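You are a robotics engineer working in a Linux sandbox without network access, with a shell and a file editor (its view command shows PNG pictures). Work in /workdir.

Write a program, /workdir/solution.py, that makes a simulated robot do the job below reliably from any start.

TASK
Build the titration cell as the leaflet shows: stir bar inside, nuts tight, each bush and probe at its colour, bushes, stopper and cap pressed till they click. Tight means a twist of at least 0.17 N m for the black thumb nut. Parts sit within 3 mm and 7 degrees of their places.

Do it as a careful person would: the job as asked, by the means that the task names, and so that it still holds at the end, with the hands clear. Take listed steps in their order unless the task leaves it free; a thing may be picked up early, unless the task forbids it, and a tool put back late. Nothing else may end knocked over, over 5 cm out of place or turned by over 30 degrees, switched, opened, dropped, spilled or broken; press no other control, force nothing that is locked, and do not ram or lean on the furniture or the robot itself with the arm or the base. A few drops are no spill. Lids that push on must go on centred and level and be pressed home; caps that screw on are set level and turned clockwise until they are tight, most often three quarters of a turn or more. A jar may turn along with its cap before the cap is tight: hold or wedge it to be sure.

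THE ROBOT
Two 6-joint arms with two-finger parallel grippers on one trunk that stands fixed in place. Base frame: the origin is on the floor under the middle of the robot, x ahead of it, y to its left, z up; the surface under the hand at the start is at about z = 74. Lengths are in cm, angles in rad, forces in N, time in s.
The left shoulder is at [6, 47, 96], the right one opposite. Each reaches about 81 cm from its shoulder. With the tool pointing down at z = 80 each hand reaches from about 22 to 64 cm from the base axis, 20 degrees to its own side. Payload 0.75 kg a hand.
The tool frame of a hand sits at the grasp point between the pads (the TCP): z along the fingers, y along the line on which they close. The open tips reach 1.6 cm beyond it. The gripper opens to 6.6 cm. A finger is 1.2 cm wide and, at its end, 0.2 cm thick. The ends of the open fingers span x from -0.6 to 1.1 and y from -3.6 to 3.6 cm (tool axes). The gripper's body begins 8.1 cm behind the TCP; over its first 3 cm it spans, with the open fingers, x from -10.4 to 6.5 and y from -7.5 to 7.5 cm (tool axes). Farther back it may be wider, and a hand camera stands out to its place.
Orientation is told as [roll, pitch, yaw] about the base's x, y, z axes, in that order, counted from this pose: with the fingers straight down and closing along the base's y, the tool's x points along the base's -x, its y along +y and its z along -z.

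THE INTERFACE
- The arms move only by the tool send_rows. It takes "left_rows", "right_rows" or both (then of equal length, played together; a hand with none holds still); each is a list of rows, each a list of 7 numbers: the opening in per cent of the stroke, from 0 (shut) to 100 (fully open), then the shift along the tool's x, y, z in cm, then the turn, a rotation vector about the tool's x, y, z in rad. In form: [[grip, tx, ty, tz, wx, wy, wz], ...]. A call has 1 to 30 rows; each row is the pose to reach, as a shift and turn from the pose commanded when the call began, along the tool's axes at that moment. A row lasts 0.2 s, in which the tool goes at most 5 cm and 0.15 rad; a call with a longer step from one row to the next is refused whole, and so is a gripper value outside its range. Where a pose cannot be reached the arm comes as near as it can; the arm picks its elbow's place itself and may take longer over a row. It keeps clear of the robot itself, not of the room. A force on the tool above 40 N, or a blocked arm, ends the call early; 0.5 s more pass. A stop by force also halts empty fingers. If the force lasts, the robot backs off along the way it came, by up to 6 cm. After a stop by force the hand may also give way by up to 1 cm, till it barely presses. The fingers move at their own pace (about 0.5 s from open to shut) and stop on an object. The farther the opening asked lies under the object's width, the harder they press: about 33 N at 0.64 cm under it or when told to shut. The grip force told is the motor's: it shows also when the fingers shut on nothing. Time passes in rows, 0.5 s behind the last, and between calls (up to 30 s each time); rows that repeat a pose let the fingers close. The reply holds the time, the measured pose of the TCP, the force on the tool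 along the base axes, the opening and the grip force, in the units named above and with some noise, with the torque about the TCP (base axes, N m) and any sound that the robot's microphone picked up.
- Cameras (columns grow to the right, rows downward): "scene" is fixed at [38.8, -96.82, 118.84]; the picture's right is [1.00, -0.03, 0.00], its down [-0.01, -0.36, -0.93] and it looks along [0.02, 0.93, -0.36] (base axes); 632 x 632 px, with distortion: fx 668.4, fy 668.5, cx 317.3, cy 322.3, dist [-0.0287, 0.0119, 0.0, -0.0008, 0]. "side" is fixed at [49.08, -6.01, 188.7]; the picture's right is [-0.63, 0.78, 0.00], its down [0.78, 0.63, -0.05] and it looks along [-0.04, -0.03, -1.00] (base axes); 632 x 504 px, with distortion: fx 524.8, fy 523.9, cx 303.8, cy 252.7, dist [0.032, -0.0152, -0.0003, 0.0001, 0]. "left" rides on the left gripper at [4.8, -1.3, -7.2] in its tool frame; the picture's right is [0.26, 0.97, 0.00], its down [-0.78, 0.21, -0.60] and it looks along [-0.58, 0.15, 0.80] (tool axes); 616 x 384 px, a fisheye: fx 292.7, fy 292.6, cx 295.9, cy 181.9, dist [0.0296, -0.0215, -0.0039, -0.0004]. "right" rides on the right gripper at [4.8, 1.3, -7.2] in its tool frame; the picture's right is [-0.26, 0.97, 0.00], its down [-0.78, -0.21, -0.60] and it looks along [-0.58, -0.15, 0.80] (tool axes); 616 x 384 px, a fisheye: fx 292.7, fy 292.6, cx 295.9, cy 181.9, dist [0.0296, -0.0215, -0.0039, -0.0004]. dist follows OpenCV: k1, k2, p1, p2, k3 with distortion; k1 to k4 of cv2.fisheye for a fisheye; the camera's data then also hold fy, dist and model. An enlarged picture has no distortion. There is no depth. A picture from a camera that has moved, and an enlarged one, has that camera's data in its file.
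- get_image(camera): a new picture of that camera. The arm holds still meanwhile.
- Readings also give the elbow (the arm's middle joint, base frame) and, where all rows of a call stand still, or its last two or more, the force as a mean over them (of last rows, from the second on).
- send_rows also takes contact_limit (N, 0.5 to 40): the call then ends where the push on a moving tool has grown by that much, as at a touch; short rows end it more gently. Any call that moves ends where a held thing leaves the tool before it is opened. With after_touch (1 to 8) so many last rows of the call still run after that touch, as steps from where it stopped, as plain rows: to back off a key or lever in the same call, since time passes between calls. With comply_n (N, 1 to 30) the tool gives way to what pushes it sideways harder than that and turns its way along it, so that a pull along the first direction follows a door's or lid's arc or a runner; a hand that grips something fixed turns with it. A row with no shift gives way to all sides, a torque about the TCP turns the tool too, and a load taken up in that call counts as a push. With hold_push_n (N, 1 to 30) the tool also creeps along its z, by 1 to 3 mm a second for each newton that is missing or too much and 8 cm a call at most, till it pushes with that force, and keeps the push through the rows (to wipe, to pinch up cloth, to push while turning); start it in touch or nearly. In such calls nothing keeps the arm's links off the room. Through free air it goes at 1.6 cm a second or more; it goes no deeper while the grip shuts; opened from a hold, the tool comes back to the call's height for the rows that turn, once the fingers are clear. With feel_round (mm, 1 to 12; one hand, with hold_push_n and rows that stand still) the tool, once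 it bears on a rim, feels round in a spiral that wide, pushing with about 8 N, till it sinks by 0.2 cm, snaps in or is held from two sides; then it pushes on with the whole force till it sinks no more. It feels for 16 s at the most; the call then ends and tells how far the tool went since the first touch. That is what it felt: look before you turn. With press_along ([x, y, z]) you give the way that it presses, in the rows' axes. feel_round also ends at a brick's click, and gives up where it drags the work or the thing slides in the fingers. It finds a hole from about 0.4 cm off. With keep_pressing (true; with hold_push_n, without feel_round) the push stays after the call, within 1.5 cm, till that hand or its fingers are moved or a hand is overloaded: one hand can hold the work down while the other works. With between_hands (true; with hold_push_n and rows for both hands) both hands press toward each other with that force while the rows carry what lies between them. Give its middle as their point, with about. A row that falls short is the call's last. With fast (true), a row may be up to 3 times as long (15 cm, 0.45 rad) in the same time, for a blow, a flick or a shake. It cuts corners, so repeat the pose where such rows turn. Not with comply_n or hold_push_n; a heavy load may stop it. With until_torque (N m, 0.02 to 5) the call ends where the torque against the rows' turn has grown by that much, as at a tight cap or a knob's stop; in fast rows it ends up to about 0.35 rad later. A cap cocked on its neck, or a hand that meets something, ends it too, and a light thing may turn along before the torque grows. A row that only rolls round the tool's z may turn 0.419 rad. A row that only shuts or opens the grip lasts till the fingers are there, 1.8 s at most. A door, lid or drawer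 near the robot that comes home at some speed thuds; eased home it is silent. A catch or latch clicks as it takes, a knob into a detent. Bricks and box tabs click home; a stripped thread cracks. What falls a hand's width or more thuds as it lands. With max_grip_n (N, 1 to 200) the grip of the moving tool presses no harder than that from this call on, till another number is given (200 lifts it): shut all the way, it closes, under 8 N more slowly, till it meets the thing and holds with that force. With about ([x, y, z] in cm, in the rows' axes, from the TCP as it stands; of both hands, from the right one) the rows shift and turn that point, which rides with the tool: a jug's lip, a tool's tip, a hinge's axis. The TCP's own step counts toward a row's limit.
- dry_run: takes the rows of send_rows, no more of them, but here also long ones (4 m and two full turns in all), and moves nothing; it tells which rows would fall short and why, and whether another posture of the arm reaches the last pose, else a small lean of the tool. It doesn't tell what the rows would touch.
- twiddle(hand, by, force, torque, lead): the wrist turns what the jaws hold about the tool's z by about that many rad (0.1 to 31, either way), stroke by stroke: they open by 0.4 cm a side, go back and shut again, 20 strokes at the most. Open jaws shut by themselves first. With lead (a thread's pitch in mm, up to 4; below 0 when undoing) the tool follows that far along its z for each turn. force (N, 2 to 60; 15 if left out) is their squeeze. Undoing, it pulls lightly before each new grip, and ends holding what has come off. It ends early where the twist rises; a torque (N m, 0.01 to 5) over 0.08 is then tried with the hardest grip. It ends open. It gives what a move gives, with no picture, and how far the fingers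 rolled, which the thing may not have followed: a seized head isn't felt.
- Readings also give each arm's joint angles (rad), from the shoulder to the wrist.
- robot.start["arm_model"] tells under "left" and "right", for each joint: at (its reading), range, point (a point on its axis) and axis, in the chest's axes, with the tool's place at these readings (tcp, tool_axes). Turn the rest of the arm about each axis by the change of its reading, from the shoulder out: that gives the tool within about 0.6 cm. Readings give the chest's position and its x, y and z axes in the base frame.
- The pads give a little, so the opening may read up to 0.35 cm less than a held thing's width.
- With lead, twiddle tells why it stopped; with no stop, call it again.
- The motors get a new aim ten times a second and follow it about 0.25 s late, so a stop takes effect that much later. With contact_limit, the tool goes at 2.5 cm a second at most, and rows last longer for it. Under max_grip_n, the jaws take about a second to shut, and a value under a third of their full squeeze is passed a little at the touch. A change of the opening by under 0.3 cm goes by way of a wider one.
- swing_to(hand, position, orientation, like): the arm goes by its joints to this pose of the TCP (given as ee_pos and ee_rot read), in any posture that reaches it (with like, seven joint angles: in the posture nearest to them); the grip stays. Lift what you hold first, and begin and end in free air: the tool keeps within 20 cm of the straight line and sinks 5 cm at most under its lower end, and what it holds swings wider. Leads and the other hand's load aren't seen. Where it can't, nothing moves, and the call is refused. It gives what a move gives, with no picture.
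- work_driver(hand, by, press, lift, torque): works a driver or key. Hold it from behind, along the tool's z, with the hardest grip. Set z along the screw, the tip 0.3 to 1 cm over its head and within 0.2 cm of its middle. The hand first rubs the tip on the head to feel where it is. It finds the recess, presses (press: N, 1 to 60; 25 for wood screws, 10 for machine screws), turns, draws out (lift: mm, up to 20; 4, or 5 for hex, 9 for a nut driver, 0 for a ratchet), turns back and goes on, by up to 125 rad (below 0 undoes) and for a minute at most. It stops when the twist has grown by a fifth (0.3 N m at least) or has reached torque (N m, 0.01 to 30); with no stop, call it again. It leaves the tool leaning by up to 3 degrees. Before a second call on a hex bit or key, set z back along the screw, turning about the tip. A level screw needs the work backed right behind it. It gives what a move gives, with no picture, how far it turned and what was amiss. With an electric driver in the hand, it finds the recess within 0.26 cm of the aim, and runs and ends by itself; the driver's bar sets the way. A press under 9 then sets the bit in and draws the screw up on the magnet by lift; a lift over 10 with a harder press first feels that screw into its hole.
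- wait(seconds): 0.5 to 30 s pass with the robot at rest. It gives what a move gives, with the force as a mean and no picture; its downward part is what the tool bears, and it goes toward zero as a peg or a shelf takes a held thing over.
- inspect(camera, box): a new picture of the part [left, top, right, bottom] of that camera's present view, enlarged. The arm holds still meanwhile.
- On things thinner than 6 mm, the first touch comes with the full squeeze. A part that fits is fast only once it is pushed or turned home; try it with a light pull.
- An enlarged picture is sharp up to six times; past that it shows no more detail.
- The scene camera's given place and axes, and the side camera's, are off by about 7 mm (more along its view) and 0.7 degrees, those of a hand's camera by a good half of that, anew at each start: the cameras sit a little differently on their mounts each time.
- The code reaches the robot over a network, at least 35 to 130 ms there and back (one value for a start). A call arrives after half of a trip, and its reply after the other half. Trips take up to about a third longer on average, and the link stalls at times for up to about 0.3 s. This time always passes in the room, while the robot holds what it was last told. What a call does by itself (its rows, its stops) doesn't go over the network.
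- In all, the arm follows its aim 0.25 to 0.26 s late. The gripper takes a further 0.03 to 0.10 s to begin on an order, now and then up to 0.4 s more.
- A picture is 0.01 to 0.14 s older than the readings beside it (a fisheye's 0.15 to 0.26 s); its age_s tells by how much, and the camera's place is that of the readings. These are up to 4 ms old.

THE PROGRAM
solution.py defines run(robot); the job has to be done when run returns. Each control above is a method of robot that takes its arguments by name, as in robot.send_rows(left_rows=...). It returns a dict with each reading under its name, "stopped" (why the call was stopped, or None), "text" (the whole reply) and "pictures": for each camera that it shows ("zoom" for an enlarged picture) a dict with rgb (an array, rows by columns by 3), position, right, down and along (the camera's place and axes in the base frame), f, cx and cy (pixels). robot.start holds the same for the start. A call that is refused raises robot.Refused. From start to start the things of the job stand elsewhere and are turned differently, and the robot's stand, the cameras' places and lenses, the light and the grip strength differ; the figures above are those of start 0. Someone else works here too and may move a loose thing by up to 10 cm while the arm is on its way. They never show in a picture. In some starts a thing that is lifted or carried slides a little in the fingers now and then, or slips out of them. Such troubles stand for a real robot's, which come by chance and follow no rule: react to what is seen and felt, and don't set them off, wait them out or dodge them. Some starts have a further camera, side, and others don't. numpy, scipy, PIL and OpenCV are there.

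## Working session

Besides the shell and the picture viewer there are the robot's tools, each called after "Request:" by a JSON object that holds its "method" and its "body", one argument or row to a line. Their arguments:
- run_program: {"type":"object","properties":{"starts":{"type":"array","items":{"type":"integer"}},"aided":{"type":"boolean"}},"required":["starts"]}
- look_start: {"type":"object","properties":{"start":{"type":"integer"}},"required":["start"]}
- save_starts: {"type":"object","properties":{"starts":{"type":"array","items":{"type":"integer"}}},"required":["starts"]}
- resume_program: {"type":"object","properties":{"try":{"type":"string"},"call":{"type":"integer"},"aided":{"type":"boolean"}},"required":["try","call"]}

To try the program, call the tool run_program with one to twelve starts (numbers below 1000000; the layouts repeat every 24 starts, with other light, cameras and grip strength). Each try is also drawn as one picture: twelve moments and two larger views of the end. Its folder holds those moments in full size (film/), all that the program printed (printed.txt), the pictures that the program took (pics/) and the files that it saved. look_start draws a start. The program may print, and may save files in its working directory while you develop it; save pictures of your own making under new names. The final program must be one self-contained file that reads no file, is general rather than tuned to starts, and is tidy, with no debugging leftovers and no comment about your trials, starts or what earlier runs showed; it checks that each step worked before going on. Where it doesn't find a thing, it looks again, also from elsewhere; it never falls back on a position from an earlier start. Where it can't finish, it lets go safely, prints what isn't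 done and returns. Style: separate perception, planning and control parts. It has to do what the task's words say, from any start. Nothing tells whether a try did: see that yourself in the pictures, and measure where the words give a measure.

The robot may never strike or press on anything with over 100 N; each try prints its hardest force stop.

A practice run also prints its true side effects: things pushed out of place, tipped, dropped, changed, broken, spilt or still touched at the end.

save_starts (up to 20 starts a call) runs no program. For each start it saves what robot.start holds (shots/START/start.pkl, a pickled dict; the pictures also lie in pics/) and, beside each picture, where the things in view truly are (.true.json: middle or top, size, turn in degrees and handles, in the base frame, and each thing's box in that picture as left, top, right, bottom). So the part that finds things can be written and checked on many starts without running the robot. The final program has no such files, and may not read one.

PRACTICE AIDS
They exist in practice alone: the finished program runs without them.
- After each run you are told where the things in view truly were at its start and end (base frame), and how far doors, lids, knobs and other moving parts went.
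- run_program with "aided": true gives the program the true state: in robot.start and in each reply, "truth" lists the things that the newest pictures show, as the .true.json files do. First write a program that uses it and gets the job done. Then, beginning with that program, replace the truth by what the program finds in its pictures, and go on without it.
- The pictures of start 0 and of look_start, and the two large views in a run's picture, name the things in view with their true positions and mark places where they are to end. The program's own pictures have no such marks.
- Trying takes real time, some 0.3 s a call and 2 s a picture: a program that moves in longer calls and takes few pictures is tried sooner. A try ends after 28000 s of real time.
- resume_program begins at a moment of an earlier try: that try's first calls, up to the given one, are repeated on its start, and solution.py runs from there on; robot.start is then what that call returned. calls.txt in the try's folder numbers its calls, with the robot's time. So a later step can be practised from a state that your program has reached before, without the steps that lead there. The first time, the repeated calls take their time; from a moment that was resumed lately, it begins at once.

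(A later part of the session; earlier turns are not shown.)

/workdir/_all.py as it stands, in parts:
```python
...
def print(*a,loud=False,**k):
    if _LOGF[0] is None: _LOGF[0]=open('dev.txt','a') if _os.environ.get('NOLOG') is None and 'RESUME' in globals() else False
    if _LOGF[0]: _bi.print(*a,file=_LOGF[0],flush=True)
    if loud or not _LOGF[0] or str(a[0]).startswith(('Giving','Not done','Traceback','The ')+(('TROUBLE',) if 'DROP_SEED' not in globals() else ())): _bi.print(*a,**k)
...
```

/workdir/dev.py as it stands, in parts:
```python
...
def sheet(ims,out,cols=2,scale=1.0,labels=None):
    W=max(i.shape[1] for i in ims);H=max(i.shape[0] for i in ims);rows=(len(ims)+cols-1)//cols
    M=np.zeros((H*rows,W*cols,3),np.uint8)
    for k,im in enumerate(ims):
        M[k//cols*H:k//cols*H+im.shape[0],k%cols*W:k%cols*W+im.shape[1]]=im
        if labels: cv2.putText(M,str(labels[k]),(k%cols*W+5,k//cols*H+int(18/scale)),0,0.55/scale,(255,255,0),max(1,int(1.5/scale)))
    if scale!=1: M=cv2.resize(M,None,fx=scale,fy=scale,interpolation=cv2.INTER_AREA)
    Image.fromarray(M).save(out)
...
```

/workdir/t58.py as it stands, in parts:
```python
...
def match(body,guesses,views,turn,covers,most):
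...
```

Request:
{"method": "run_program", "body": {
  "starts": [240,241,242,243,244,245,246,247,248,249,250,251]
}}

```text
start 240: the program ran to its end; ended at 1279 s after 806 calls; force stops 0; side effects: none; picture: runs/037_start240/film.png
truly, at the start (base frame, cm): long stir bar middle [27.4, 15.9, 74.5], turned 41.0 degrees; cell lid middle [54.6, 26.5, 75.5], turned -7.0 degrees; blue electrode middle [53.4, -27.3, 79.8], turned -107.0 degrees; yellow temperature probe middle [49.4, -23.4, 79.4], turned -107.0 degrees; red dosing tip middle [47.9, -28.2, 79.6], turned -107.0 degrees; green gas frit middle [54.9, -22.5, 79.4], turned -107.0 degrees; orange drying tube middle [51.9, -32.1, 81.3], turned -107.0 degrees; black thumb nut middle [34.1, 28.2, 74.7], turned -102.0 degrees; black thumb nut middle [31.6, 21.1, 74.7], turned 143.0 degrees; blue port bush middle [36.2, 17.4, 75.1], turned -122.0 degrees; yellow port bush middle [49.1, 15.7, 75.1], turned -141.0 degrees; red port bush middle [46.8, -13.2, 75.1], turned 161.0 degrees; green port bush middle [59.0, -39.7, 75.1], turned -51.0 degrees; orange port bush middle [33.2, 4.5, 75.1], turned -75.0 degrees; orange drying tube cap middle [39.1, -24.1, 74.6], turned 71.0 degrees; purple stopper middle [37.3, -9.4, 75.5], turned 72.0 degrees
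truly, at the end (base frame, cm): long stir bar middle [48.1, 0.1, 78.3], turned 50.0 degrees; cell lid middle [47.9, 0.1, 85.5], turned -90.0 degrees; blue electrode middle [51.3, 0.0, 85.2], turned -99.0 degrees; yellow temperature probe middle [48.9, -3.1, 84.8], turned -90.0 degrees; red dosing tip middle [45.2, -1.8, 85.0], turned -71.0 degrees; green gas frit middle [45.2, 2.0, 84.8], turned -95.0 degrees; orange drying tube middle [48.9, 3.2, 86.7], turned -115.0 degrees; black thumb nut middle [49.4, 7.8, 85.7], turned 160.0 degrees; black thumb nut middle [49.4, -7.8, 85.7], turned 152.0 degrees; blue port bush middle [51.2, 0.1, 85.1], turned -105.0 degrees; yellow port bush middle [49.0, -3.1, 85.1], turned -120.0 degrees; red port bush middle [45.3, -1.9, 85.1], turned 175.0 degrees; green port bush middle [45.3, 2.0, 85.1], turned -81.0 degrees; orange port bush middle [49.0, 3.2, 85.1], turned -60.0 degrees; orange drying tube cap middle [48.9, 3.2, 90.3], turned 82.0 degrees; purple stopper middle [47.9, 0.1, 87.1], turned 58.0 degrees

start 241: the program ran to its end; ended at 1530 s after 1008 calls; force stops 0; side effects: none; picture: runs/037_start241/film.png
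truly, at the start (base frame, cm): long stir bar middle [40.1, 7.7, 74.5], turned -5.0 degrees; cell lid middle [62.0, 27.3, 75.5], turned -108.0 degrees; blue electrode middle [66.1, -21.7, 79.8], turned -65.0 degrees; yellow temperature probe middle [60.5, -21.6, 79.4], turned -65.0 degrees; red dosing tip middle [62.6, -26.1, 79.6], turned -65.0 degrees; green gas frit middle [64.0, -17.2, 79.4], turned -65.0 degrees; orange drying tube middle [68.2, -26.3, 81.3], turned -65.0 degrees; black thumb nut middle [46.0, 22.6, 74.7], turned 32.0 degrees; black thumb nut middle [40.5, 17.8, 74.7], turned -144.0 degrees; blue port bush middle [40.1, 24.0, 75.1], turned 85.0 degrees; yellow port bush middle [47.7, -0.4, 75.1], turned -121.0 degrees; red port bush middle [41.2, -16.4, 75.1], turned 69.0 degrees; green port bush middle [46.1, -32.3, 75.1], turned 150.0 degrees; orange port bush middle [46.3, 12.5, 75.1], turned 7.0 degrees; orange drying tube cap middle [40.2, -33.6, 74.6], turned -70.0 degrees; purple stopper middle [39.8, -7.9, 75.5], turned -158.0 degrees
truly, at the end (base frame, cm): long stir bar middle [58.3, -4.7, 78.3], turned -141.0 degrees; cell lid middle [58.0, -5.0, 85.5], turned -91.0 degrees; blue electrode middle [61.3, -5.0, 85.2], turned -77.0 degrees; yellow temperature probe middle [59.0, -8.2, 84.8], turned -55.0 degrees; red dosing tip middle [55.3, -6.9, 85.0], turned -65.0 degrees; green gas frit middle [55.4, -3.0, 84.8], turned -51.0 degrees; orange drying tube middle [59.0, -1.8, 86.7], turned -51.0 degrees; black thumb nut middle [59.4, 2.8, 85.7], turned -91.0 degrees; black thumb nut middle [59.4, -12.8, 85.8], turned -157.0 degrees; blue port bush middle [61.3, -5.0, 85.1], turned 85.0 degrees; yellow port bush middle [59.0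, -8.1, 85.1], turned -106.0 degrees; red port bush middle [55.3, -6.9, 85.1], turned 98.0 degrees; green port bush middle [55.3, -3.0, 85.1], turned 153.0 degrees; orange port bush middle [59.1, -1.9, 85.1], turned -9.0 degrees; orange drying tube cap middle [59.0, -1.8, 90.3], turned -41.0 degrees; purple stopper middle [58.0, -5.0, 87.1], turned -158.0 degrees

start 242: the program ran to its end; ended at 1487 s after 901 calls; force stops 0; side effects: none; picture: runs/037_start242/film.png
truly, at the start (base frame, cm): long stir bar middle [41.6, -7.5, 74.5], turned -49.0 degrees; cell lid middle [63.1, 16.3, 75.5], turned 89.0 degrees; blue electrode middle [63.1, -24.2, 79.8], turned -122.0 degrees; yellow temperature probe middle [60.2, -19.5, 79.4], turned -122.0 degrees; red dosing tip middle [57.5, -23.7, 79.6], turned -122.0 degrees; green gas frit middle [65.7, -20.0, 79.4], turned -122.0 degrees; orange drying tube middle [60.5, -28.5, 81.3], turned -122.0 degrees; black thumb nut middle [34.4, 22.6, 74.7], turned 132.0 degrees; black thumb nut middle [38.7, 10.5, 74.7], turned 145.0 degrees; blue port bush middle [46.5, 21.1, 75.1], turned 108.0 degrees; yellow port bush middle [44.6, 10.4, 75.1], turned 136.0 degrees; red port bush middle [41.1, -16.2, 75.1], turned -6.0 degrees; green port bush middle [49.0, -24.7, 75.1], turned -84.0 degrees; orange port bush middle [39.6, 3.6, 75.1], turned 149.0 degrees; orange drying tube cap middle [46.1, -29.0, 74.6], turned 64.0 degrees; purple stopper middle [48.9, -18.4, 75.5], turned 54.0 degrees
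truly, at the end (base frame, cm): long stir bar middle [53.4, -5.0, 78.3], turned -138.0 degrees; cell lid middle [53.0, -5.0, 85.5], turned -90.0 degrees; blue electrode middle [56.3, -5.0, 85.2], turned -95.0 degrees; yellow temperature probe middle [54.0, -8.1, 84.8], turned -108.0 degrees; red dosing tip middle [50.3, -6.9, 85.0], turned -117.0 degrees; green gas frit middle [50.3, -3.1, 84.8], turned -134.0 degrees; orange drying tube middle [54.0, -1.9, 86.7], turned -88.0 degrees; black thumb nut middle [54.4, -12.8, 85.7], turned 138.0 degrees; black thumb nut middle [54.4, 2.8, 85.7], turned 136.0 degrees; blue port bush middle [56.3, -5.0, 85.1], turned 47.0 degrees; yellow port bush middle [54.0, -8.2, 85.1], turned 150.0 degrees; red port bush middle [50.3, -7.0, 85.1], turned -6.0 degrees; green port bush middle [50.3, -3.1, 85.1], turned -68.0 degrees; orange port bush middle [54.0, -1.9, 85.1], turned 151.0 degrees; orange drying tube cap middle [54.0, -1.9, 90.3], turned 85.0 degrees; purple stopper middle [53.0, -5.0, 87.1], turned 82.0 degrees

start 243: the program ran to its end; ended at 1409 s after 886 calls; force stops 0; side effects: none; picture: runs/037_start243/film.png
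truly, at the start (base frame, cm): long stir bar middle [35.5, 12.1, 74.5], turned -63.0 degrees; cell lid middle [58.5, 22.4, 75.5], turned 88.0 degrees; blue electrode middle [58.5, -29.4, 79.8], turned -104.0 degrees; yellow temperature probe middle [54.2, -25.8, 79.4], turned -104.0 degrees; red dosing tip middle [53.0, -30.7, 79.6], turned -104.0 degrees; green gas frit middle [59.7, -24.6, 79.4], turned -104.0 degrees; orange drying tube middle [57.3, -34.3, 81.3], turned -104.0 degrees; black thumb nut middle [31.1, 27.0, 74.7], turned -28.0 degrees; black thumb nut middle [42.7, 14.4, 74.7], turned 5.0 degrees; blue port bush middle [27.9, 19.8, 75.1], turned 143.0 degrees; yellow port bush middle [40.8, 22.0, 75.1], turned -114.0 degrees; red port bush middle [50.2, -17.6, 75.1], turned -95.0 degrees; green port bush middle [45.0, -24.6, 75.1], turned -111.0 degrees; orange port bush middle [44.2, 8.3, 75.1], turned -143.0 degrees; orange drying tube cap middle [40.4, -39.4, 74.6], turned 82.0 degrees; purple stopper middle [35.6, -9.1, 75.5], turned -100.0 degrees
truly, at the end (base frame, cm): long stir bar middle [48.1, -5.4, 78.3], turned -134.0 degrees; cell lid middle [48.0, -4.9, 85.5], turned -90.0 degrees; blue electrode middle [51.4, -4.9, 85.2], turned -77.0 degrees; yellow temperature probe middle [49.0, -8.1, 84.8], turned -91.0 degrees; red dosing tip middle [45.3, -6.8, 85.0], turned -67.0 degrees; green gas frit middle [45.4, -3.0, 84.8], turned -91.0 degrees; orange drying tube middle [49.0, -1.8, 86.7], turned -72.0 degrees; black thumb nut middle [49.4, -12.8, 85.7], turned -98.0 degrees; black thumb nut middle [49.4, 2.8, 85.7], turned -80.0 degrees; blue port bush middle [51.3, -4.9, 85.1], turned -141.0 degrees; yellow port bush middle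 [49.0, -8.1, 85.1], turned -143.0 degrees; red port bush middle [45.3, -6.8, 85.1], turned -139.0 degrees; green port bush middle [45.4, -3.0, 85.1], turned -127.0 degrees; orange port bush middle [49.1, -1.8, 85.1], turned -157.0 degrees; orange drying tube cap middle [49.0, -1.8, 90.3], turned 114.0 degrees; purple stopper middle [48.0, -4.9, 87.1], turned -102.0 degrees

start 244: the program ran to its end; ended at 1377 s after 885 calls; force stops 0; side effects: none; picture: runs/037_start244/film.png
truly, at the start (base frame, cm): long stir bar middle [47.0, 10.5, 74.5], turned 144.0 degrees; cell lid middle [62.3, 26.3, 75.5], turned -16.0 degrees; blue electrode middle [63.1, -29.9, 79.8], turned -60.0 degrees; yellow temperature probe middle [57.5, -30.2, 79.4], turned -60.0 degrees; red dosing tip middle [60.0, -34.6, 79.6], turned -60.0 degrees; green gas frit middle [60.6, -25.6, 79.4], turned -60.0 degrees; orange drying tube middle [65.6, -34.2, 81.3], turned -60.0 degrees; black thumb nut middle [35.9, 22.4, 74.7], turned -21.0 degrees; black thumb nut middle [35.4, 7.2, 74.7], turned 168.0 degrees; blue port bush middle [43.5, 26.5, 75.1], turned 161.0 degrees; yellow port bush middle [47.4, 21.5, 75.1], turned 14.0 degrees; red port bush middle [45.0, -19.6, 75.1], turned -62.0 degrees; green port bush middle [47.9, -33.2, 75.1], turned 172.0 degrees; orange port bush middle [41.3, 0.1, 75.1], turned -48.0 degrees; orange drying tube cap middle [47.1, -37.9, 74.6], turned -101.0 degrees; purple stopper middle [41.5, -27.6, 75.5], turned -155.0 degrees
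truly, at the end (base frame, cm): long stir bar middle [54.0, -4.2, 78.3], turned 43.0 degrees; cell lid middle [53.0, -5.0, 85.5], turned -91.0 degrees; blue electrode middle [56.3, -5.0, 85.2], turned -31.0 degrees; yellow temperature probe middle [54.0, -8.2, 84.8], turned -42.0 degrees; red dosing tip middle [50.3, -7.0, 85.0], turned -14.0 degrees; green gas frit middle [50.4, -3.0, 84.8], turned -30.0 degrees; orange drying tube middle [54.1, -1.9, 86.7], turned -25.0 degrees; black thumb nut middle [54.4, -12.8, 85.8], turned -62.0 degrees; black thumb nut middle [54.4, 2.8, 85.7], turned 20.0 degrees; blue port bush middle [56.3, -5.1, 85.1], turned 100.0 degrees; yellow port bush middle [54.0, -8.2, 85.1], turned -16.0 degrees; red port bush middle [50.3, -6.9, 85.1], turned -48.0 degrees; green port bush middle [50.4, -3.1, 85.1], turned 157.0 degrees; orange port bush middle [54.1, -1.9, 85.1], turned -33.0 degrees; orange drying tube cap middle [54.1, -1.9, 90.3], turned -66.0 degrees; purple stopper middle [53.0, -5.0, 87.1], turned -142.0 degrees

start 245: the program ran to its end; ended at 1445 s after 949 calls; force stops 0; side effects: none; picture: runs/037_start245/film.png
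truly, at the start (base frame, cm): long stir bar middle [48.4, 20.7, 74.5], turned -42.0 degrees; cell lid middle [68.1, 23.8, 75.5], turned 7.0 degrees; blue electrode middle [63.1, -26.7, 79.8], turned -65.0 degrees; yellow temperature probe middle [57.5, -26.5, 79.4], turned -65.0 degrees; red dosing tip middle [59.6, -31.1, 79.6], turned -65.0 degrees; green gas frit middle [61.0, -22.2, 79.4], turned -65.0 degrees; orange drying tube middle [65.2, -31.2, 81.3], turned -65.0 degrees; black thumb nut middle [40.3, 23.4, 74.7], turned -102.0 degrees; black thumb nut middle [38.2, 12.8, 74.7], turned -110.0 degrees; blue port bush middle [47.7, 26.0, 75.1], turned -63.0 degrees; yellow port bush middle [55.2, 18.4, 75.1], turned -30.0 degrees; red port bush middle [50.2, -13.8, 75.1], turned -111.0 degrees; green port bush middle [49.4, -36.7, 75.1], turned 104.0 degrees; orange port bush middle [42.2, -1.7, 75.1], turned 16.0 degrees; orange drying tube cap middle [37.2, -18.9, 74.6], turned 158.0 degrees; purple stopper middle [45.9, -6.0, 75.5], turned -53.0 degrees
truly, at the end (base frame, cm): long stir bar middle [58.5, -0.4, 78.3], turned 137.0 degrees; cell lid middle [58.0, 0.0, 85.5], turned -91.0 degrees; blue electrode middle [61.4, -0.1, 85.2], turned -96.0 degrees; yellow temperature probe middle [59.0, -3.2, 84.8], turned 20.0 degrees; red dosing tip middle [55.4, -1.9, 85.0], turned -22.0 degrees; green gas frit middle [55.4, 1.9, 84.8], turned 7.0 degrees; orange drying tube middle [59.1, 3.1, 86.7], turned -15.0 degrees; black thumb nut middle [59.4, 7.8, 85.7], turned 172.0 degrees; black thumb nut middle [59.4, -7.8, 85.7], turned -172.0 degrees; blue port bush middle [61.3, -0.1, 85.1], turned -49.0 degrees; yellow port bush middle [59.0, -3.2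, 85.1], turned -60.0 degrees; red port bush middle [55.3, -2.0, 85.1], turned -51.0 degrees; green port bush middle [55.4, 1.9, 85.1], turned 134.0 degrees; orange port bush middle [59.1, 3.1, 85.1], turned -42.0 degrees; orange drying tube cap middle [59.1, 3.1, 90.3], turned -172.0 degrees; purple stopper middle [58.0, 0.0, 87.1], turned -82.0 degrees

start 246: the program ran to its end; ended at 1429 s after 880 calls; force stops 0; side effects: none; picture: runs/037_start246/film.png
truly, at the start (base frame, cm): long stir bar middle [33.7, -16.7, 74.5], turned -125.0 degrees; cell lid middle [56.4, 10.8, 75.5], turned -102.0 degrees; blue electrode middle [58.3, -29.1, 79.8], turned -59.0 degrees; yellow temperature probe middle [52.7, -29.5, 79.4], turned -59.0 degrees; red dosing tip middle [55.3, -33.8, 79.6], turned -59.0 degrees; green gas frit middle [55.8, -24.8, 79.4], turned -59.0 degrees; orange drying tube middle [60.8, -33.4, 81.3], turned -59.0 degrees; black thumb nut middle [26.4, 20.2, 74.7], turned -103.0 degrees; black thumb nut middle [29.0, 6.2, 74.7], turned 3.0 degrees; blue port bush middle [46.2, 21.7, 75.1], turned 36.0 degrees; yellow port bush middle [34.4, 7.5, 75.1], turned 40.0 degrees; red port bush middle [37.2, -21.5, 75.1], turned 134.0 degrees; green port bush middle [44.3, -37.8, 75.1], turned -175.0 degrees; orange port bush middle [43.6, 7.1, 75.1], turned 114.0 degrees; orange drying tube cap middle [39.9, -29.0, 74.6], turned 19.0 degrees; purple stopper middle [38.7, -32.9, 75.5], turned 80.0 degrees
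truly, at the end (base frame, cm): long stir bar middle [48.5, -9.6, 78.3], turned -138.0 degrees; cell lid middle [48.0, -10.0, 85.5], turned -90.0 degrees; blue electrode middle [51.4, -10.0, 85.2], turned -31.0 degrees; yellow temperature probe middle [49.1, -13.2, 84.8], turned -44.0 degrees; red dosing tip middle [45.4, -11.9, 85.0], turned -7.0 degrees; green gas frit middle [45.4, -8.1, 84.8], turned -42.0 degrees; orange drying tube middle [49.1, -6.9, 86.7], turned -34.0 degrees; black thumb nut middle [49.4, -17.8, 85.7], turned 153.0 degrees; black thumb nut middle [49.4, -2.2, 85.8], turned -96.0 degrees; blue port bush middle [51.3, -10.1, 85.1], turned 4.0 degrees; yellow port bush middle [49.0, -13.2, 85.1], turned 38.0 degrees; red port bush middle [45.3, -12.0, 85.1], turned 164.0 degrees; green port bush middle [45.4, -8.1, 85.1], turned -145.0 degrees; orange port bush middle [49.1, -6.9, 85.1], turned 115.0 degrees; orange drying tube cap middle [49.1, -6.9, 90.3], turned 27.0 degrees; purple stopper middle [48.0, -10.0, 87.1], turned 93.0 degrees

start 247: the program ran to its end; ended at 1215 s after 752 calls; force stops 0; side effects: none; picture: runs/037_start247/film.png
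truly, at the start (base frame, cm): long stir bar middle [33.5, -4.8, 74.5], turned -38.0 degrees; cell lid middle [58.7, 22.4, 75.5], turned -65.0 degrees; blue electrode middle [56.4, -25.3, 79.8], turned -92.0 degrees; yellow temperature probe middle [51.5, -22.6, 79.4], turned -92.0 degrees; red dosing tip middle [51.3, -27.6, 79.6], turned -92.0 degrees; green gas frit middle [56.6, -20.3, 79.4], turned -92.0 degrees; orange drying tube middle [56.1, -30.3, 81.3], turned -92.0 degrees; black thumb nut middle [38.6, 21.2, 74.7], turned 99.0 degrees; black thumb nut middle [32.0, 13.6, 74.7], turned -8.0 degrees; blue port bush middle [43.0, 30.3, 75.1], turned 19.0 degrees; yellow port bush middle [40.3, 16.6, 75.1], turned 33.0 degrees; red port bush middle [40.3, -17.1, 75.1], turned 55.0 degrees; green port bush middle [37.2, -24.5, 75.1], turned 137.0 degrees; orange port bush middle [32.8, 2.7, 75.1], turned -114.0 degrees; orange drying tube cap middle [35.8, -31.4, 74.6], turned 120.0 degrees; purple stopper middle [26.8, -14.0, 75.5], turned 135.0 degrees
truly, at the end (base frame, cm): long stir bar middle [48.4, 0.3, 78.3], turned -131.0 degrees; cell lid middle [48.0, 0.0, 85.5], turned -90.0 degrees; blue electrode middle [51.3, 0.0, 85.2], turned -81.0 degrees; yellow temperature probe middle [49.0, -3.2, 84.8], turned -80.0 degrees; red dosing tip middle [45.4, -2.0, 85.0], turned -70.0 degrees; green gas frit middle [45.3, 1.9, 84.8], turned -74.0 degrees; orange drying tube middle [49.0, 3.1, 86.7], turned -41.0 degrees; black thumb nut middle [49.4, -7.8, 85.7], turned 74.0 degrees; black thumb nut middle [49.4, 7.8, 85.7], turned -43.0 degrees; blue port bush middle [51.3, 0.0, 85.1], turned 19.0 degrees; yellow port bush middle [49.0, -3.2, 85.1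], turned 31.0 degrees; red port bush middle [45.3, -2.0, 85.1], turned 70.0 degrees; green port bush middle [45.3, 1.9, 85.1], turned 122.0 degrees; orange port bush middle [49.0, 3.1, 85.1], turned -100.0 degrees; orange drying tube cap middle [49.0, 3.1, 90.3], turned 142.0 degrees; purple stopper middle [48.0, 0.0, 87.1], turned 57.0 degrees

start 248: the program ran to its end; ended at 1353 s after 883 calls; force stops 0; side effects: none; picture: runs/037_start248/film.png
truly, at the start (base frame, cm): long stir bar middle [28.8, -7.3, 74.5], turned -46.0 degrees; cell lid middle [51.6, 24.5, 75.5], turned -100.0 degrees; blue electrode middle [53.0, -34.3, 79.8], turned -66.0 degrees; yellow temperature probe middle [47.4, -34.1, 79.4], turned -66.0 degrees; red dosing tip middle [49.5, -38.7, 79.6], turned -66.0 degrees; green gas frit middle [51.0, -29.8, 79.4], turned -66.0 degrees; orange drying tube middle [55.1, -38.9, 81.3], turned -66.0 degrees; black thumb nut middle [33.1, 23.5, 74.7], turned 126.0 degrees; black thumb nut middle [31.4, 14.8, 74.7], turned 106.0 degrees; blue port bush middle [47.0, 11.2, 75.1], turned -61.0 degrees; yellow port bush middle [30.1, 9.7, 75.1], turned 31.0 degrees; red port bush middle [33.7, -17.5, 75.1], turned -6.0 degrees; green port bush middle [39.5, -34.1, 75.1], turned 8.0 degrees; orange port bush middle [34.9, -9.7, 75.1], turned 155.0 degrees; orange drying tube cap middle [34.7, -32.9, 74.6], turned -1.0 degrees; purple stopper middle [40.5, -24.5, 75.5], turned -60.0 degrees
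truly, at the end (base frame, cm): long stir bar middle [48.2, -9.8, 78.3], turned -141.0 degrees; cell lid middle [48.0, -9.9, 85.5], turned -90.0 degrees; blue electrode middle [51.4, -9.9, 85.2], turned -49.0 degrees; yellow temperature probe middle [49.0, -13.1, 84.8], turned -46.0 degrees; red dosing tip middle [45.3, -11.8, 85.0], turned -42.0 degrees; green gas frit middle [45.4, -8.0, 84.8], turned -41.0 degrees; orange drying tube middle [49.0, -6.8, 86.7], turned -31.0 degrees; black thumb nut middle [49.4, -17.8, 85.7], turned 90.0 degrees; black thumb nut middle [49.4, -2.2, 85.7], turned -47.0 degrees; blue port bush middle [51.3, -9.9, 85.1], turned -107.0 degrees; yellow port bush middle [49.0, -13.1, 85.1], turned 17.0 degrees; red port bush middle [45.3, -11.9, 85.1], turned -34.0 degrees; green port bush middle [45.3, -8.0, 85.1], turned 9.0 degrees; orange port bush middle [49.0, -6.8, 85.1], turned 125.0 degrees; orange drying tube cap middle [49.0, -6.8, 90.3], turned 19.0 degrees; purple stopper middle [48.0, -9.9, 87.1], turned -44.0 degrees

start 249: the program ran to its end; ended at 1311 s after 860 calls; force stops 0; side effects: none; picture: runs/037_start249/film.png
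truly, at the start (base frame, cm): long stir bar middle [42.4, 4.5, 74.5], turned -139.0 degrees; cell lid middle [59.8, 23.2, 75.5], turned -74.0 degrees; blue electrode middle [64.2, -26.2, 79.8], turned -95.0 degrees; yellow temperature probe middle [59.4, -23.3, 79.4], turned -95.0 degrees; red dosing tip middle [59.0, -28.3, 79.6], turned -95.0 degrees; green gas frit middle [64.6, -21.2, 79.4], turned -95.0 degrees; orange drying tube middle [63.8, -31.2, 81.3], turned -95.0 degrees; black thumb nut middle [42.8, 25.3, 74.7], turned 170.0 degrees; black thumb nut middle [38.6, 18.7, 74.7], turned -63.0 degrees; blue port bush middle [36.7, 28.6, 75.1], turned -164.0 degrees; yellow port bush middle [37.2, 7.8, 75.1], turned -65.0 degrees; red port bush middle [40.7, -3.7, 75.1], turned 112.0 degrees; green port bush middle [60.2, -38.5, 75.1], turned 71.0 degrees; orange port bush middle [36.1, 3.5, 75.1], turned 57.0 degrees; orange drying tube cap middle [33.0, -24.0, 74.6], turned -32.0 degrees; purple stopper middle [34.4, -12.4, 75.5], turned 73.0 degrees
truly, at the end (base frame, cm): long stir bar middle [52.9, 0.0, 78.3], turned -135.0 degrees; cell lid middle [53.0, 0.0, 85.5], turned -91.0 degrees; blue electrode middle [56.3, 0.0, 85.2], turned -114.0 degrees; yellow temperature probe middle [54.0, -3.1, 84.8], turned -60.0 degrees; red dosing tip middle [50.3, -1.8, 85.0], turned -90.0 degrees; green gas frit middle [50.4, 2.0, 84.8], turned -53.0 degrees; orange drying tube middle [54.0, 3.2, 86.7], turned -110.0 degrees; black thumb nut middle [54.4, 7.8, 85.7], turned 30.0 degrees; black thumb nut middle [54.4, -7.8, 85.8], turned 3.0 degrees; blue port bush middle [56.3, 0.0, 85.1], turned -165.0 degrees; yellow port bush middle [54.0, -3.1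, 85.1], turned -66.0 degrees; red port bush middle [50.3, -1.9, 85.1], turned 113.0 degrees; green port bush middle [50.4, 2.0, 85.1], turned 86.0 degrees; orange port bush middle [54.1, 3.1, 85.1], turned 28.0 degrees; orange drying tube cap middle [54.0, 3.2, 90.3], turned -39.0 degrees; purple stopper middle [53.0, 0.0, 87.1], turned 103.0 degrees

start 250: the program ran to its end; ended at 1447 s after 888 calls; force stops 0; side effects: none; picture: runs/037_start250/film.png
truly, at the start (base frame, cm): long stir bar middle [34.1, -5.4, 74.5], turned -116.0 degrees; cell lid middle [55.7, 13.0, 75.5], turned -106.0 degrees; blue electrode middle [58.8, -36.9, 79.8], turned -124.0 degrees; yellow temperature probe middle [56.1, -32.0, 79.4], turned -124.0 degrees; red dosing tip middle [53.3, -36.2, 79.6], turned -124.0 degrees; green gas frit middle [61.6, -32.8, 79.4], turned -124.0 degrees; orange drying tube middle [56.0, -41.0, 81.3], turned -124.0 degrees; black thumb nut middle [30.1, 17.5, 74.7], turned 107.0 degrees; black thumb nut middle [29.4, 1.9, 74.7], turned 130.0 degrees; blue port bush middle [44.7, 19.7, 75.1], turned 142.0 degrees; yellow port bush middle [39.4, 7.3, 75.1], turned -29.0 degrees; red port bush middle [51.8, -23.1, 75.1], turned -177.0 degrees; green port bush middle [41.0, -35.0, 75.1], turned 108.0 degrees; orange port bush middle [35.9, 3.2, 75.1], turned 22.0 degrees; orange drying tube cap middle [30.9, -44.1, 74.6], turned -111.0 degrees; purple stopper middle [32.5, -15.9, 75.5], turned -5.0 degrees
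truly, at the end (base frame, cm): long stir bar middle [48.1, -9.8, 78.3], turned -140.0 degrees; cell lid middle [48.0, -9.9, 85.5], turned -90.0 degrees; blue electrode middle [51.3, -9.9, 85.2], turned -103.0 degrees; yellow temperature probe middle [49.0, -13.1, 84.8], turned -112.0 degrees; red dosing tip middle [45.3, -11.9, 85.0], turned -114.0 degrees; green gas frit middle [45.3, -8.0, 84.8], turned -105.0 degrees; orange drying tube middle [49.0, -6.8, 86.7], turned -81.0 degrees; black thumb nut middle [49.4, -17.8, 85.7], turned 30.0 degrees; black thumb nut middle [49.4, -2.2, 85.7], turned 5.0 degrees; blue port bush middle [51.3, -9.9, 85.1], turned 69.0 degrees; yellow port bush middle [49.0, -13.1, 85.1], turned -11.0 degrees; red port bush middle [45.3, -11.9, 85.1], turned 152.0 degrees; green port bush middle [45.3, -8.0, 85.1], turned 110.0 degrees; orange port bush middle [49.0, -6.8, 85.1], turned 8.0 degrees; orange drying tube cap middle [49.0, -6.8, 90.3], turned -67.0 degrees; purple stopper middle [48.0, -9.9, 87.1], turned -5.0 degrees

start 251: the program ran to its end; ended at 1458 s after 885 calls; force stops 0; side effects: none; picture: runs/037_start251/film.png
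truly, at the start (base frame, cm): long stir bar middle [30.1, -0.6, 74.5], turned -38.0 degrees; cell lid middle [54.8, 14.7, 75.5], turned 166.0 degrees; blue electrode middle [53.8, -34.8, 79.8], turned -53.0 degrees; yellow temperature probe middle [48.3, -35.9, 79.4], turned -53.0 degrees; red dosing tip middle [51.4, -39.8, 79.6], turned -53.0 degrees; green gas frit middle [50.8, -30.8, 79.4], turned -53.0 degrees; orange drying tube middle [56.8, -38.8, 81.3], turned -53.0 degrees; black thumb nut middle [28.6, 14.4, 74.7], turned 151.0 degrees; black thumb nut middle [31.4, 8.8, 74.7], turned -124.0 degrees; blue port bush middle [35.6, 21.1, 75.1], turned 72.0 degrees; yellow port bush middle [39.6, 8.4, 75.1], turned 127.0 degrees; red port bush middle [36.7, -13.7, 75.1], turned -172.0 degrees; green port bush middle [38.4, -28.2, 75.1], turned 58.0 degrees; orange port bush middle [34.7, -3.1, 75.1], turned 176.0 degrees; orange drying tube cap middle [28.4, -38.4, 74.6], turned 56.0 degrees; purple stopper middle [32.8, -10.4, 75.5], turned -177.0 degrees
truly, at the end (base frame, cm): long stir bar middle [48.2, -9.7, 78.3], turned -145.0 degrees; cell lid middle [48.0, -10.0, 85.5], turned -90.0 degrees; blue electrode middle [51.3, -10.0, 85.2], turned -25.0 degrees; yellow temperature probe middle [49.0, -13.2, 84.8], turned -29.0 degrees; red dosing tip middle [45.4, -11.9, 85.0], turned -38.0 degrees; green gas frit middle [45.3, -8.1, 84.8], turned -22.0 degrees; orange drying tube middle [49.0, -6.9, 86.7], turned -30.0 degrees; black thumb nut middle [49.4, -17.8, 85.7], turned 90.0 degrees; black thumb nut middle [49.4, -2.2, 85.7], turned 108.0 degrees; blue port bush middle [51.3, -10.0, 85.1], turned -17.0 degrees; yellow port bush middle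 [49.1, -13.1, 85.1], turned 128.0 degrees; red port bush middle [45.4, -11.9, 85.1], turned -172.0 degrees; green port bush middle [45.4, -8.0, 85.1], turned 42.0 degrees; orange port bush middle [49.1, -6.8, 85.1], turned 158.0 degrees; orange drying tube cap middle [49.0, -6.9, 90.3], turned -13.0 degrees; purple stopper middle [48.0, -10.0, 87.1], turned 167.0 degrees
```

```bash
cd /workdir && cp solution.py bak/solution_final_037.py && cp -r src bak/src_037 && wc -c runs/037_*/printed.txt && ls runs/037_start241 && head -3 runs/037_start241/calls.txt && for r in runs/037_*; do echo $r $(awk '{print $4}' $r/calls.txt | sort | uniq -c | tr '\n' ' '); done
```

```text
0 runs/037_start240/printed.txt
0 runs/037_start241/printed.txt
0 runs/037_start242/printed.txt
0 runs/037_start243/printed.txt
0 runs/037_start244/printed.txt
0 runs/037_start245/printed.txt
0 runs/037_start246/printed.txt
0 runs/037_start247/printed.txt
0 runs/037_start248/printed.txt
0 runs/037_start249/printed.txt
0 runs/037_start250/printed.txt
0 runs/037_start251/printed.txt
0 total
calls.txt
film
film.png
pics
printed.txt
solution.py
1 0.1 s get_image
2 6.3 s swing_to
3 7.2 s send_rows
runs/037_start240 22 get_image 89 inspect 615 send_rows 76 swing_to 1 wait
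runs/037_start241 22 get_image 89 inspect 810 send_rows 82 swing_to
runs/037_start242 22 get_image 90 inspect 707 send_rows 82 swing_to
runs/037_start243 28 get_image 94 inspect 654 send_rows 103 swing_to 2 wait
runs/037_start244 22 get_image 91 inspect 691 send_rows 81 swing_to
runs/037_start245 22 get_image 90 inspect 756 send_rows 78 swing_to
runs/037_start246 22 get_image 90 inspect 683 send_rows 85 swing_to
runs/037_start247 22 get_image 87 inspect 577 send_rows 66 swing_to
runs/037_start248 25 get_image 90 inspect 676 send_rows 88 swing_to 1 wait
runs/037_start249 22 get_image 87 inspect 675 send_rows 72 swing_to
runs/037_start250 22 get_image 87 inspect 690 send_rows 86 swing_to
runs/037_start251 25 get_image 91 inspect 671 send_rows 97 swing_to 1 wait
```

View /workdir/runs/037_start241/film.png

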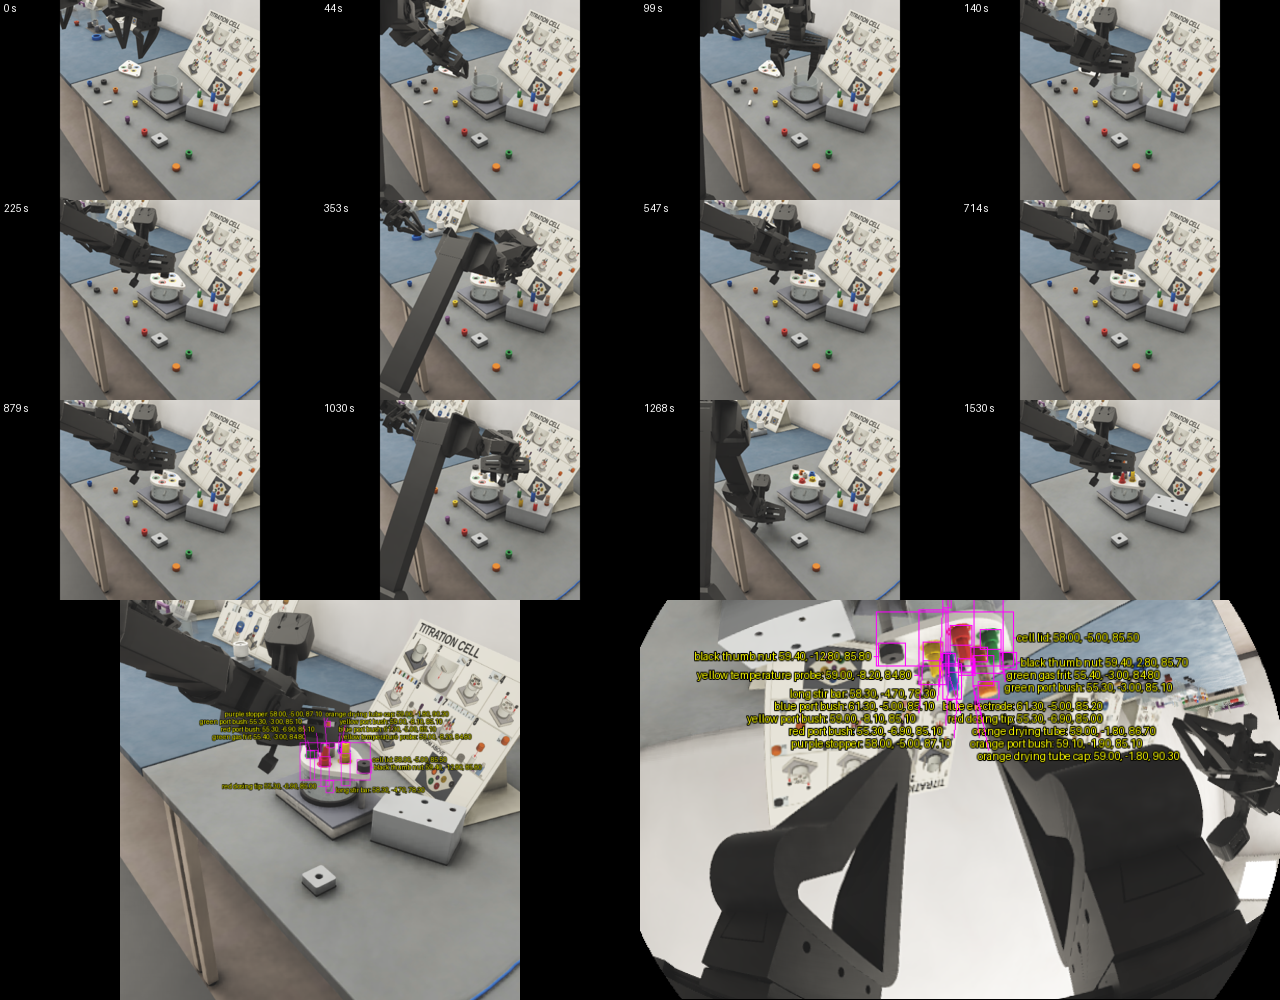

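```bash
cd /workdir && for r in 240 243 248 251; do echo "## $r"; grep -n wait runs/037_start$r/calls.txt | cut -d: -f1 | while read n; do awk -v n=$n 'NR>=n-9 && NR<=n+3 {printf "%s:%s ", $1, substr($4,1,4)} NR<n && ($4=="inspect"||$4=="get_image"){k++} END{print " pics before:",k}' runs/037_start$r/calls.txt; done; done; ls runs/037_start243/pics | head -8; ls runs/037_start243/pics | wc -l
```

```text
## 240
153:send 154:send 155:send 156:send 157:send 158:send 159:send 160:send 161:send 162:wait 163:send 164:insp 165:insp  pics before: 32
## 243
77:send 78:swin 79:send 80:swin 81:send 82:swin 83:send 84:send 85:insp 86:wait 87:send 88:swin 89:send  pics before: 21
801:send 802:send 803:insp 804:insp 805:send 806:swin 807:send 808:send 809:insp 810:wait 811:swin 812:send 813:send  pics before: 109
## 248
495:send 496:send 497:insp 498:insp 499:send 500:swin 501:send 502:send 503:insp 504:wait 505:swin 506:send 507:send  pics before: 50
## 251
172:insp 173:insp 174:swin 175:send 176:send 177:swin 178:send 179:send 180:insp 181:wait 182:send 183:swin 184:send  pics before: 35
000_left.json
000_left.png
000_right.json
000_right.png
000_scene.json
000_scene.png
000_side.json
000_side.png
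252
```

```bash
cd /workdir && export OMP_NUM_THREADS=1 && ls runs/037_start243/pics | grep png | sed -n '22,32p' | tr '\n' ' '; cat > t90.py <<'E'
# pictures round the troubles of clean runs: python3 t90.py RUN...
import sys,glob,numpy as np,cv2
from PIL import Image
from dev import sheet
ims=[];lab=[]
for run in sys.argv[1:]:
    calls=[l.split()[3] for l in open(f'runs/{run}/calls.txt')]
    P=[f for f in sorted(glob.glob(f'runs/{run}/pics/*.png')) if '/000_' not in f]
    for n,c in enumerate(calls):
        if c=='wait':
            k=sum(x in('inspect','get_image') for x in calls[:n])
            nxt=[j for j in range(k,len(P)) if 'zoom' in P[j]][0]
            for j in (k-1,k,nxt):
                im=np.array(Image.open(P[j]).convert('RGB'))[::-1,::-1];ims.append(cv2.resize(im,None,fx=400/im.shape[1],fy=400/im.shape[1],interpolation=cv2.INTER_AREA));lab.append(f'{run[9:]} @{n+1} {P[j].split("/")[-1][:-4]}')
sheet(ims,'v/a.png',3,0.75,lab)
E
python3 t90.py 037_start240 037_start243 037_start248 037_start251
```

```text
065_right.png 069_right.png 076_zoom.png 101_zoom.png 110_left.png 114_left.png 117_left.png 122_zoom.png 143_zoom.png 174_right.png 177_right.png 
```

View /workdir/v/a.png

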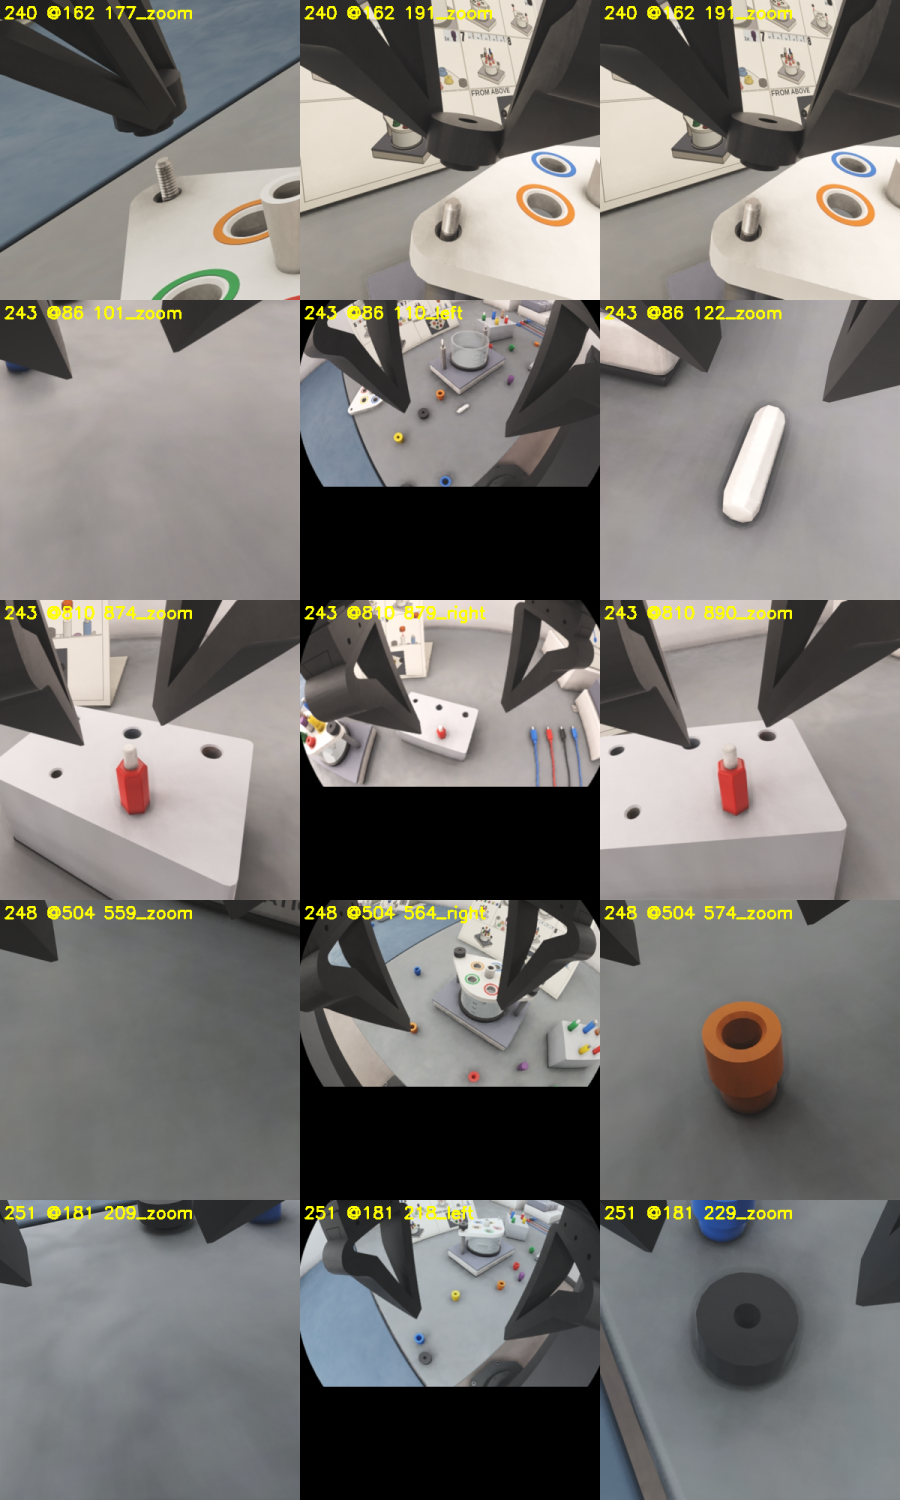

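```bash
cd /workdir && python3 - <<'E'
import glob,re,collections,numpy as np
S=collections.defaultdict(list);G=collections.defaultdict(list)
for f in glob.glob('runs/02[4-9]*/dev.txt')+glob.glob('runs/03[0-5]*/dev.txt'):
    for l in open(f):
        m=re.match(r'\s*spot#(\d+) (.*) ([\d.]+)$',l)
        if m: S[re.sub('left |right ','',m[2])].append((float(m[3]),f[5:-8],m[1]))
        m=re.match(r'\s*gauge#(\d+) (.*) \[(.*)\]$',l)
        if m: G[re.sub('left |right ','',m[2])].append(min(map(float,m[3].split())))
for k,v in S.items():
    a=np.array([x[0] for x in v]);print(k,len(a),'low:',np.sort(a[a<0.72]).tolist()[-9:],'pct',np.percentile(a[a>0.5],[5,25,50]).round(2),'| gauge',np.sort(G[k])[:5],np.percentile(G[k],[5,50]).round(2) if G[k] else '')
print(sorted(S['red probe'])[:5])
E
```

```text
stir bar 120 low: [0.66, 0.66, 0.67, 0.68, 0.68, 0.69, 0.7, 0.7, 0.7] pct [0.55 0.66 0.8 ] | gauge [] 
lid 79 low: [0.0, 0.11] pct [0.98 0.99 0.99] | gauge [0.49 0.49 0.5  0.51 0.51] [0.53 0.84]
thumb nut 154 low: [0.0, 0.0, 0.0, 0.0, 0.0, 0.0, 0.0, 0.0, 0.0] pct [0.79 0.83 0.85] | gauge [0.04 0.05 0.05 0.05 0.06] [0.75 0.88]
orange bush 68 low: [0.37, 0.43] pct [0.86 0.88 0.89] | gauge [0.57 0.66 0.72 0.73 0.73] [0.74 0.84]
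blue bush 71 low: [0.0] pct [0.83 0.86 0.87] | gauge [0.71 0.75 0.75 0.78 0.79] [0.79 0.86]
green bush 50 low: [] pct [0.84 0.87 0.91] | gauge [0.67 0.67 0.68 0.69 0.69] [0.69 0.83]
yellow bush 56 low: [] pct [0.86 0.88 0.89] | gauge [0.75 0.76 0.78 0.79 0.79] [0.79 0.86]
red bush 61 low: [0.0, 0.26, 0.29, 0.31, 0.32, 0.33, 0.38] pct [0.85 0.87 0.89] | gauge [0.72 0.74 0.75 0.75 0.75] [0.76 0.85]
stopper 51 low: [] pct [0.91 0.96 0.97] | gauge [0.74 0.77 0.77 0.78 0.8 ] [0.81 0.88]
orange probe 54 low: [0.08] pct [0.9  0.92 0.96] | gauge [0.66 0.7  0.73 0.74 0.76] [0.77 0.84]
blue probe 47 low: [] pct [0.88 0.9  0.94] | gauge [0.39 0.64 0.65 0.69 0.7 ] [0.72 0.81]
green probe 47 low: [] pct [0.92 0.97 1.  ] | gauge [0.71 0.73 0.74 0.75 0.75] [0.76 0.83]
yellow probe 48 low: [0.23] pct [0.98 1.   1.  ] | gauge [0.59 0.6  0.62 0.62 0.66] [0.67 0.8 ]
red probe 65 low: [0.65, 0.7] pct [0.74 0.92 0.97] | gauge [0.66 0.73 0.74 0.75 0.75] [0.76 0.82]
cap 60 low: [0.0, 0.0, 0.0, 0.0, 0.7] pct [0.8  0.93 0.95] | gauge [0.57 0.63 0.63 0.63 0.64] [0.66 0.79]
[(0.65, '035_start44', '56'), (0.7, '032_start42', '46'), (0.73, '032_start31', '46'), (0.73, '035_start44', '57'), (0.76, '035_start45', '49')]
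```

```bash
cd /workdir && python3 - <<'E'
from PIL import Image
import numpy as np
from dev import sheet
F=[('035_start44',56),('032_start42',46),('032_start31',46)]
sheet([np.array(Image.open(f'runs/{r}/dbg_{k:03d}.jpg'))[:480] for r,k in F],'v/a.png',3,0.75)
E
```

```text
(no output)
```

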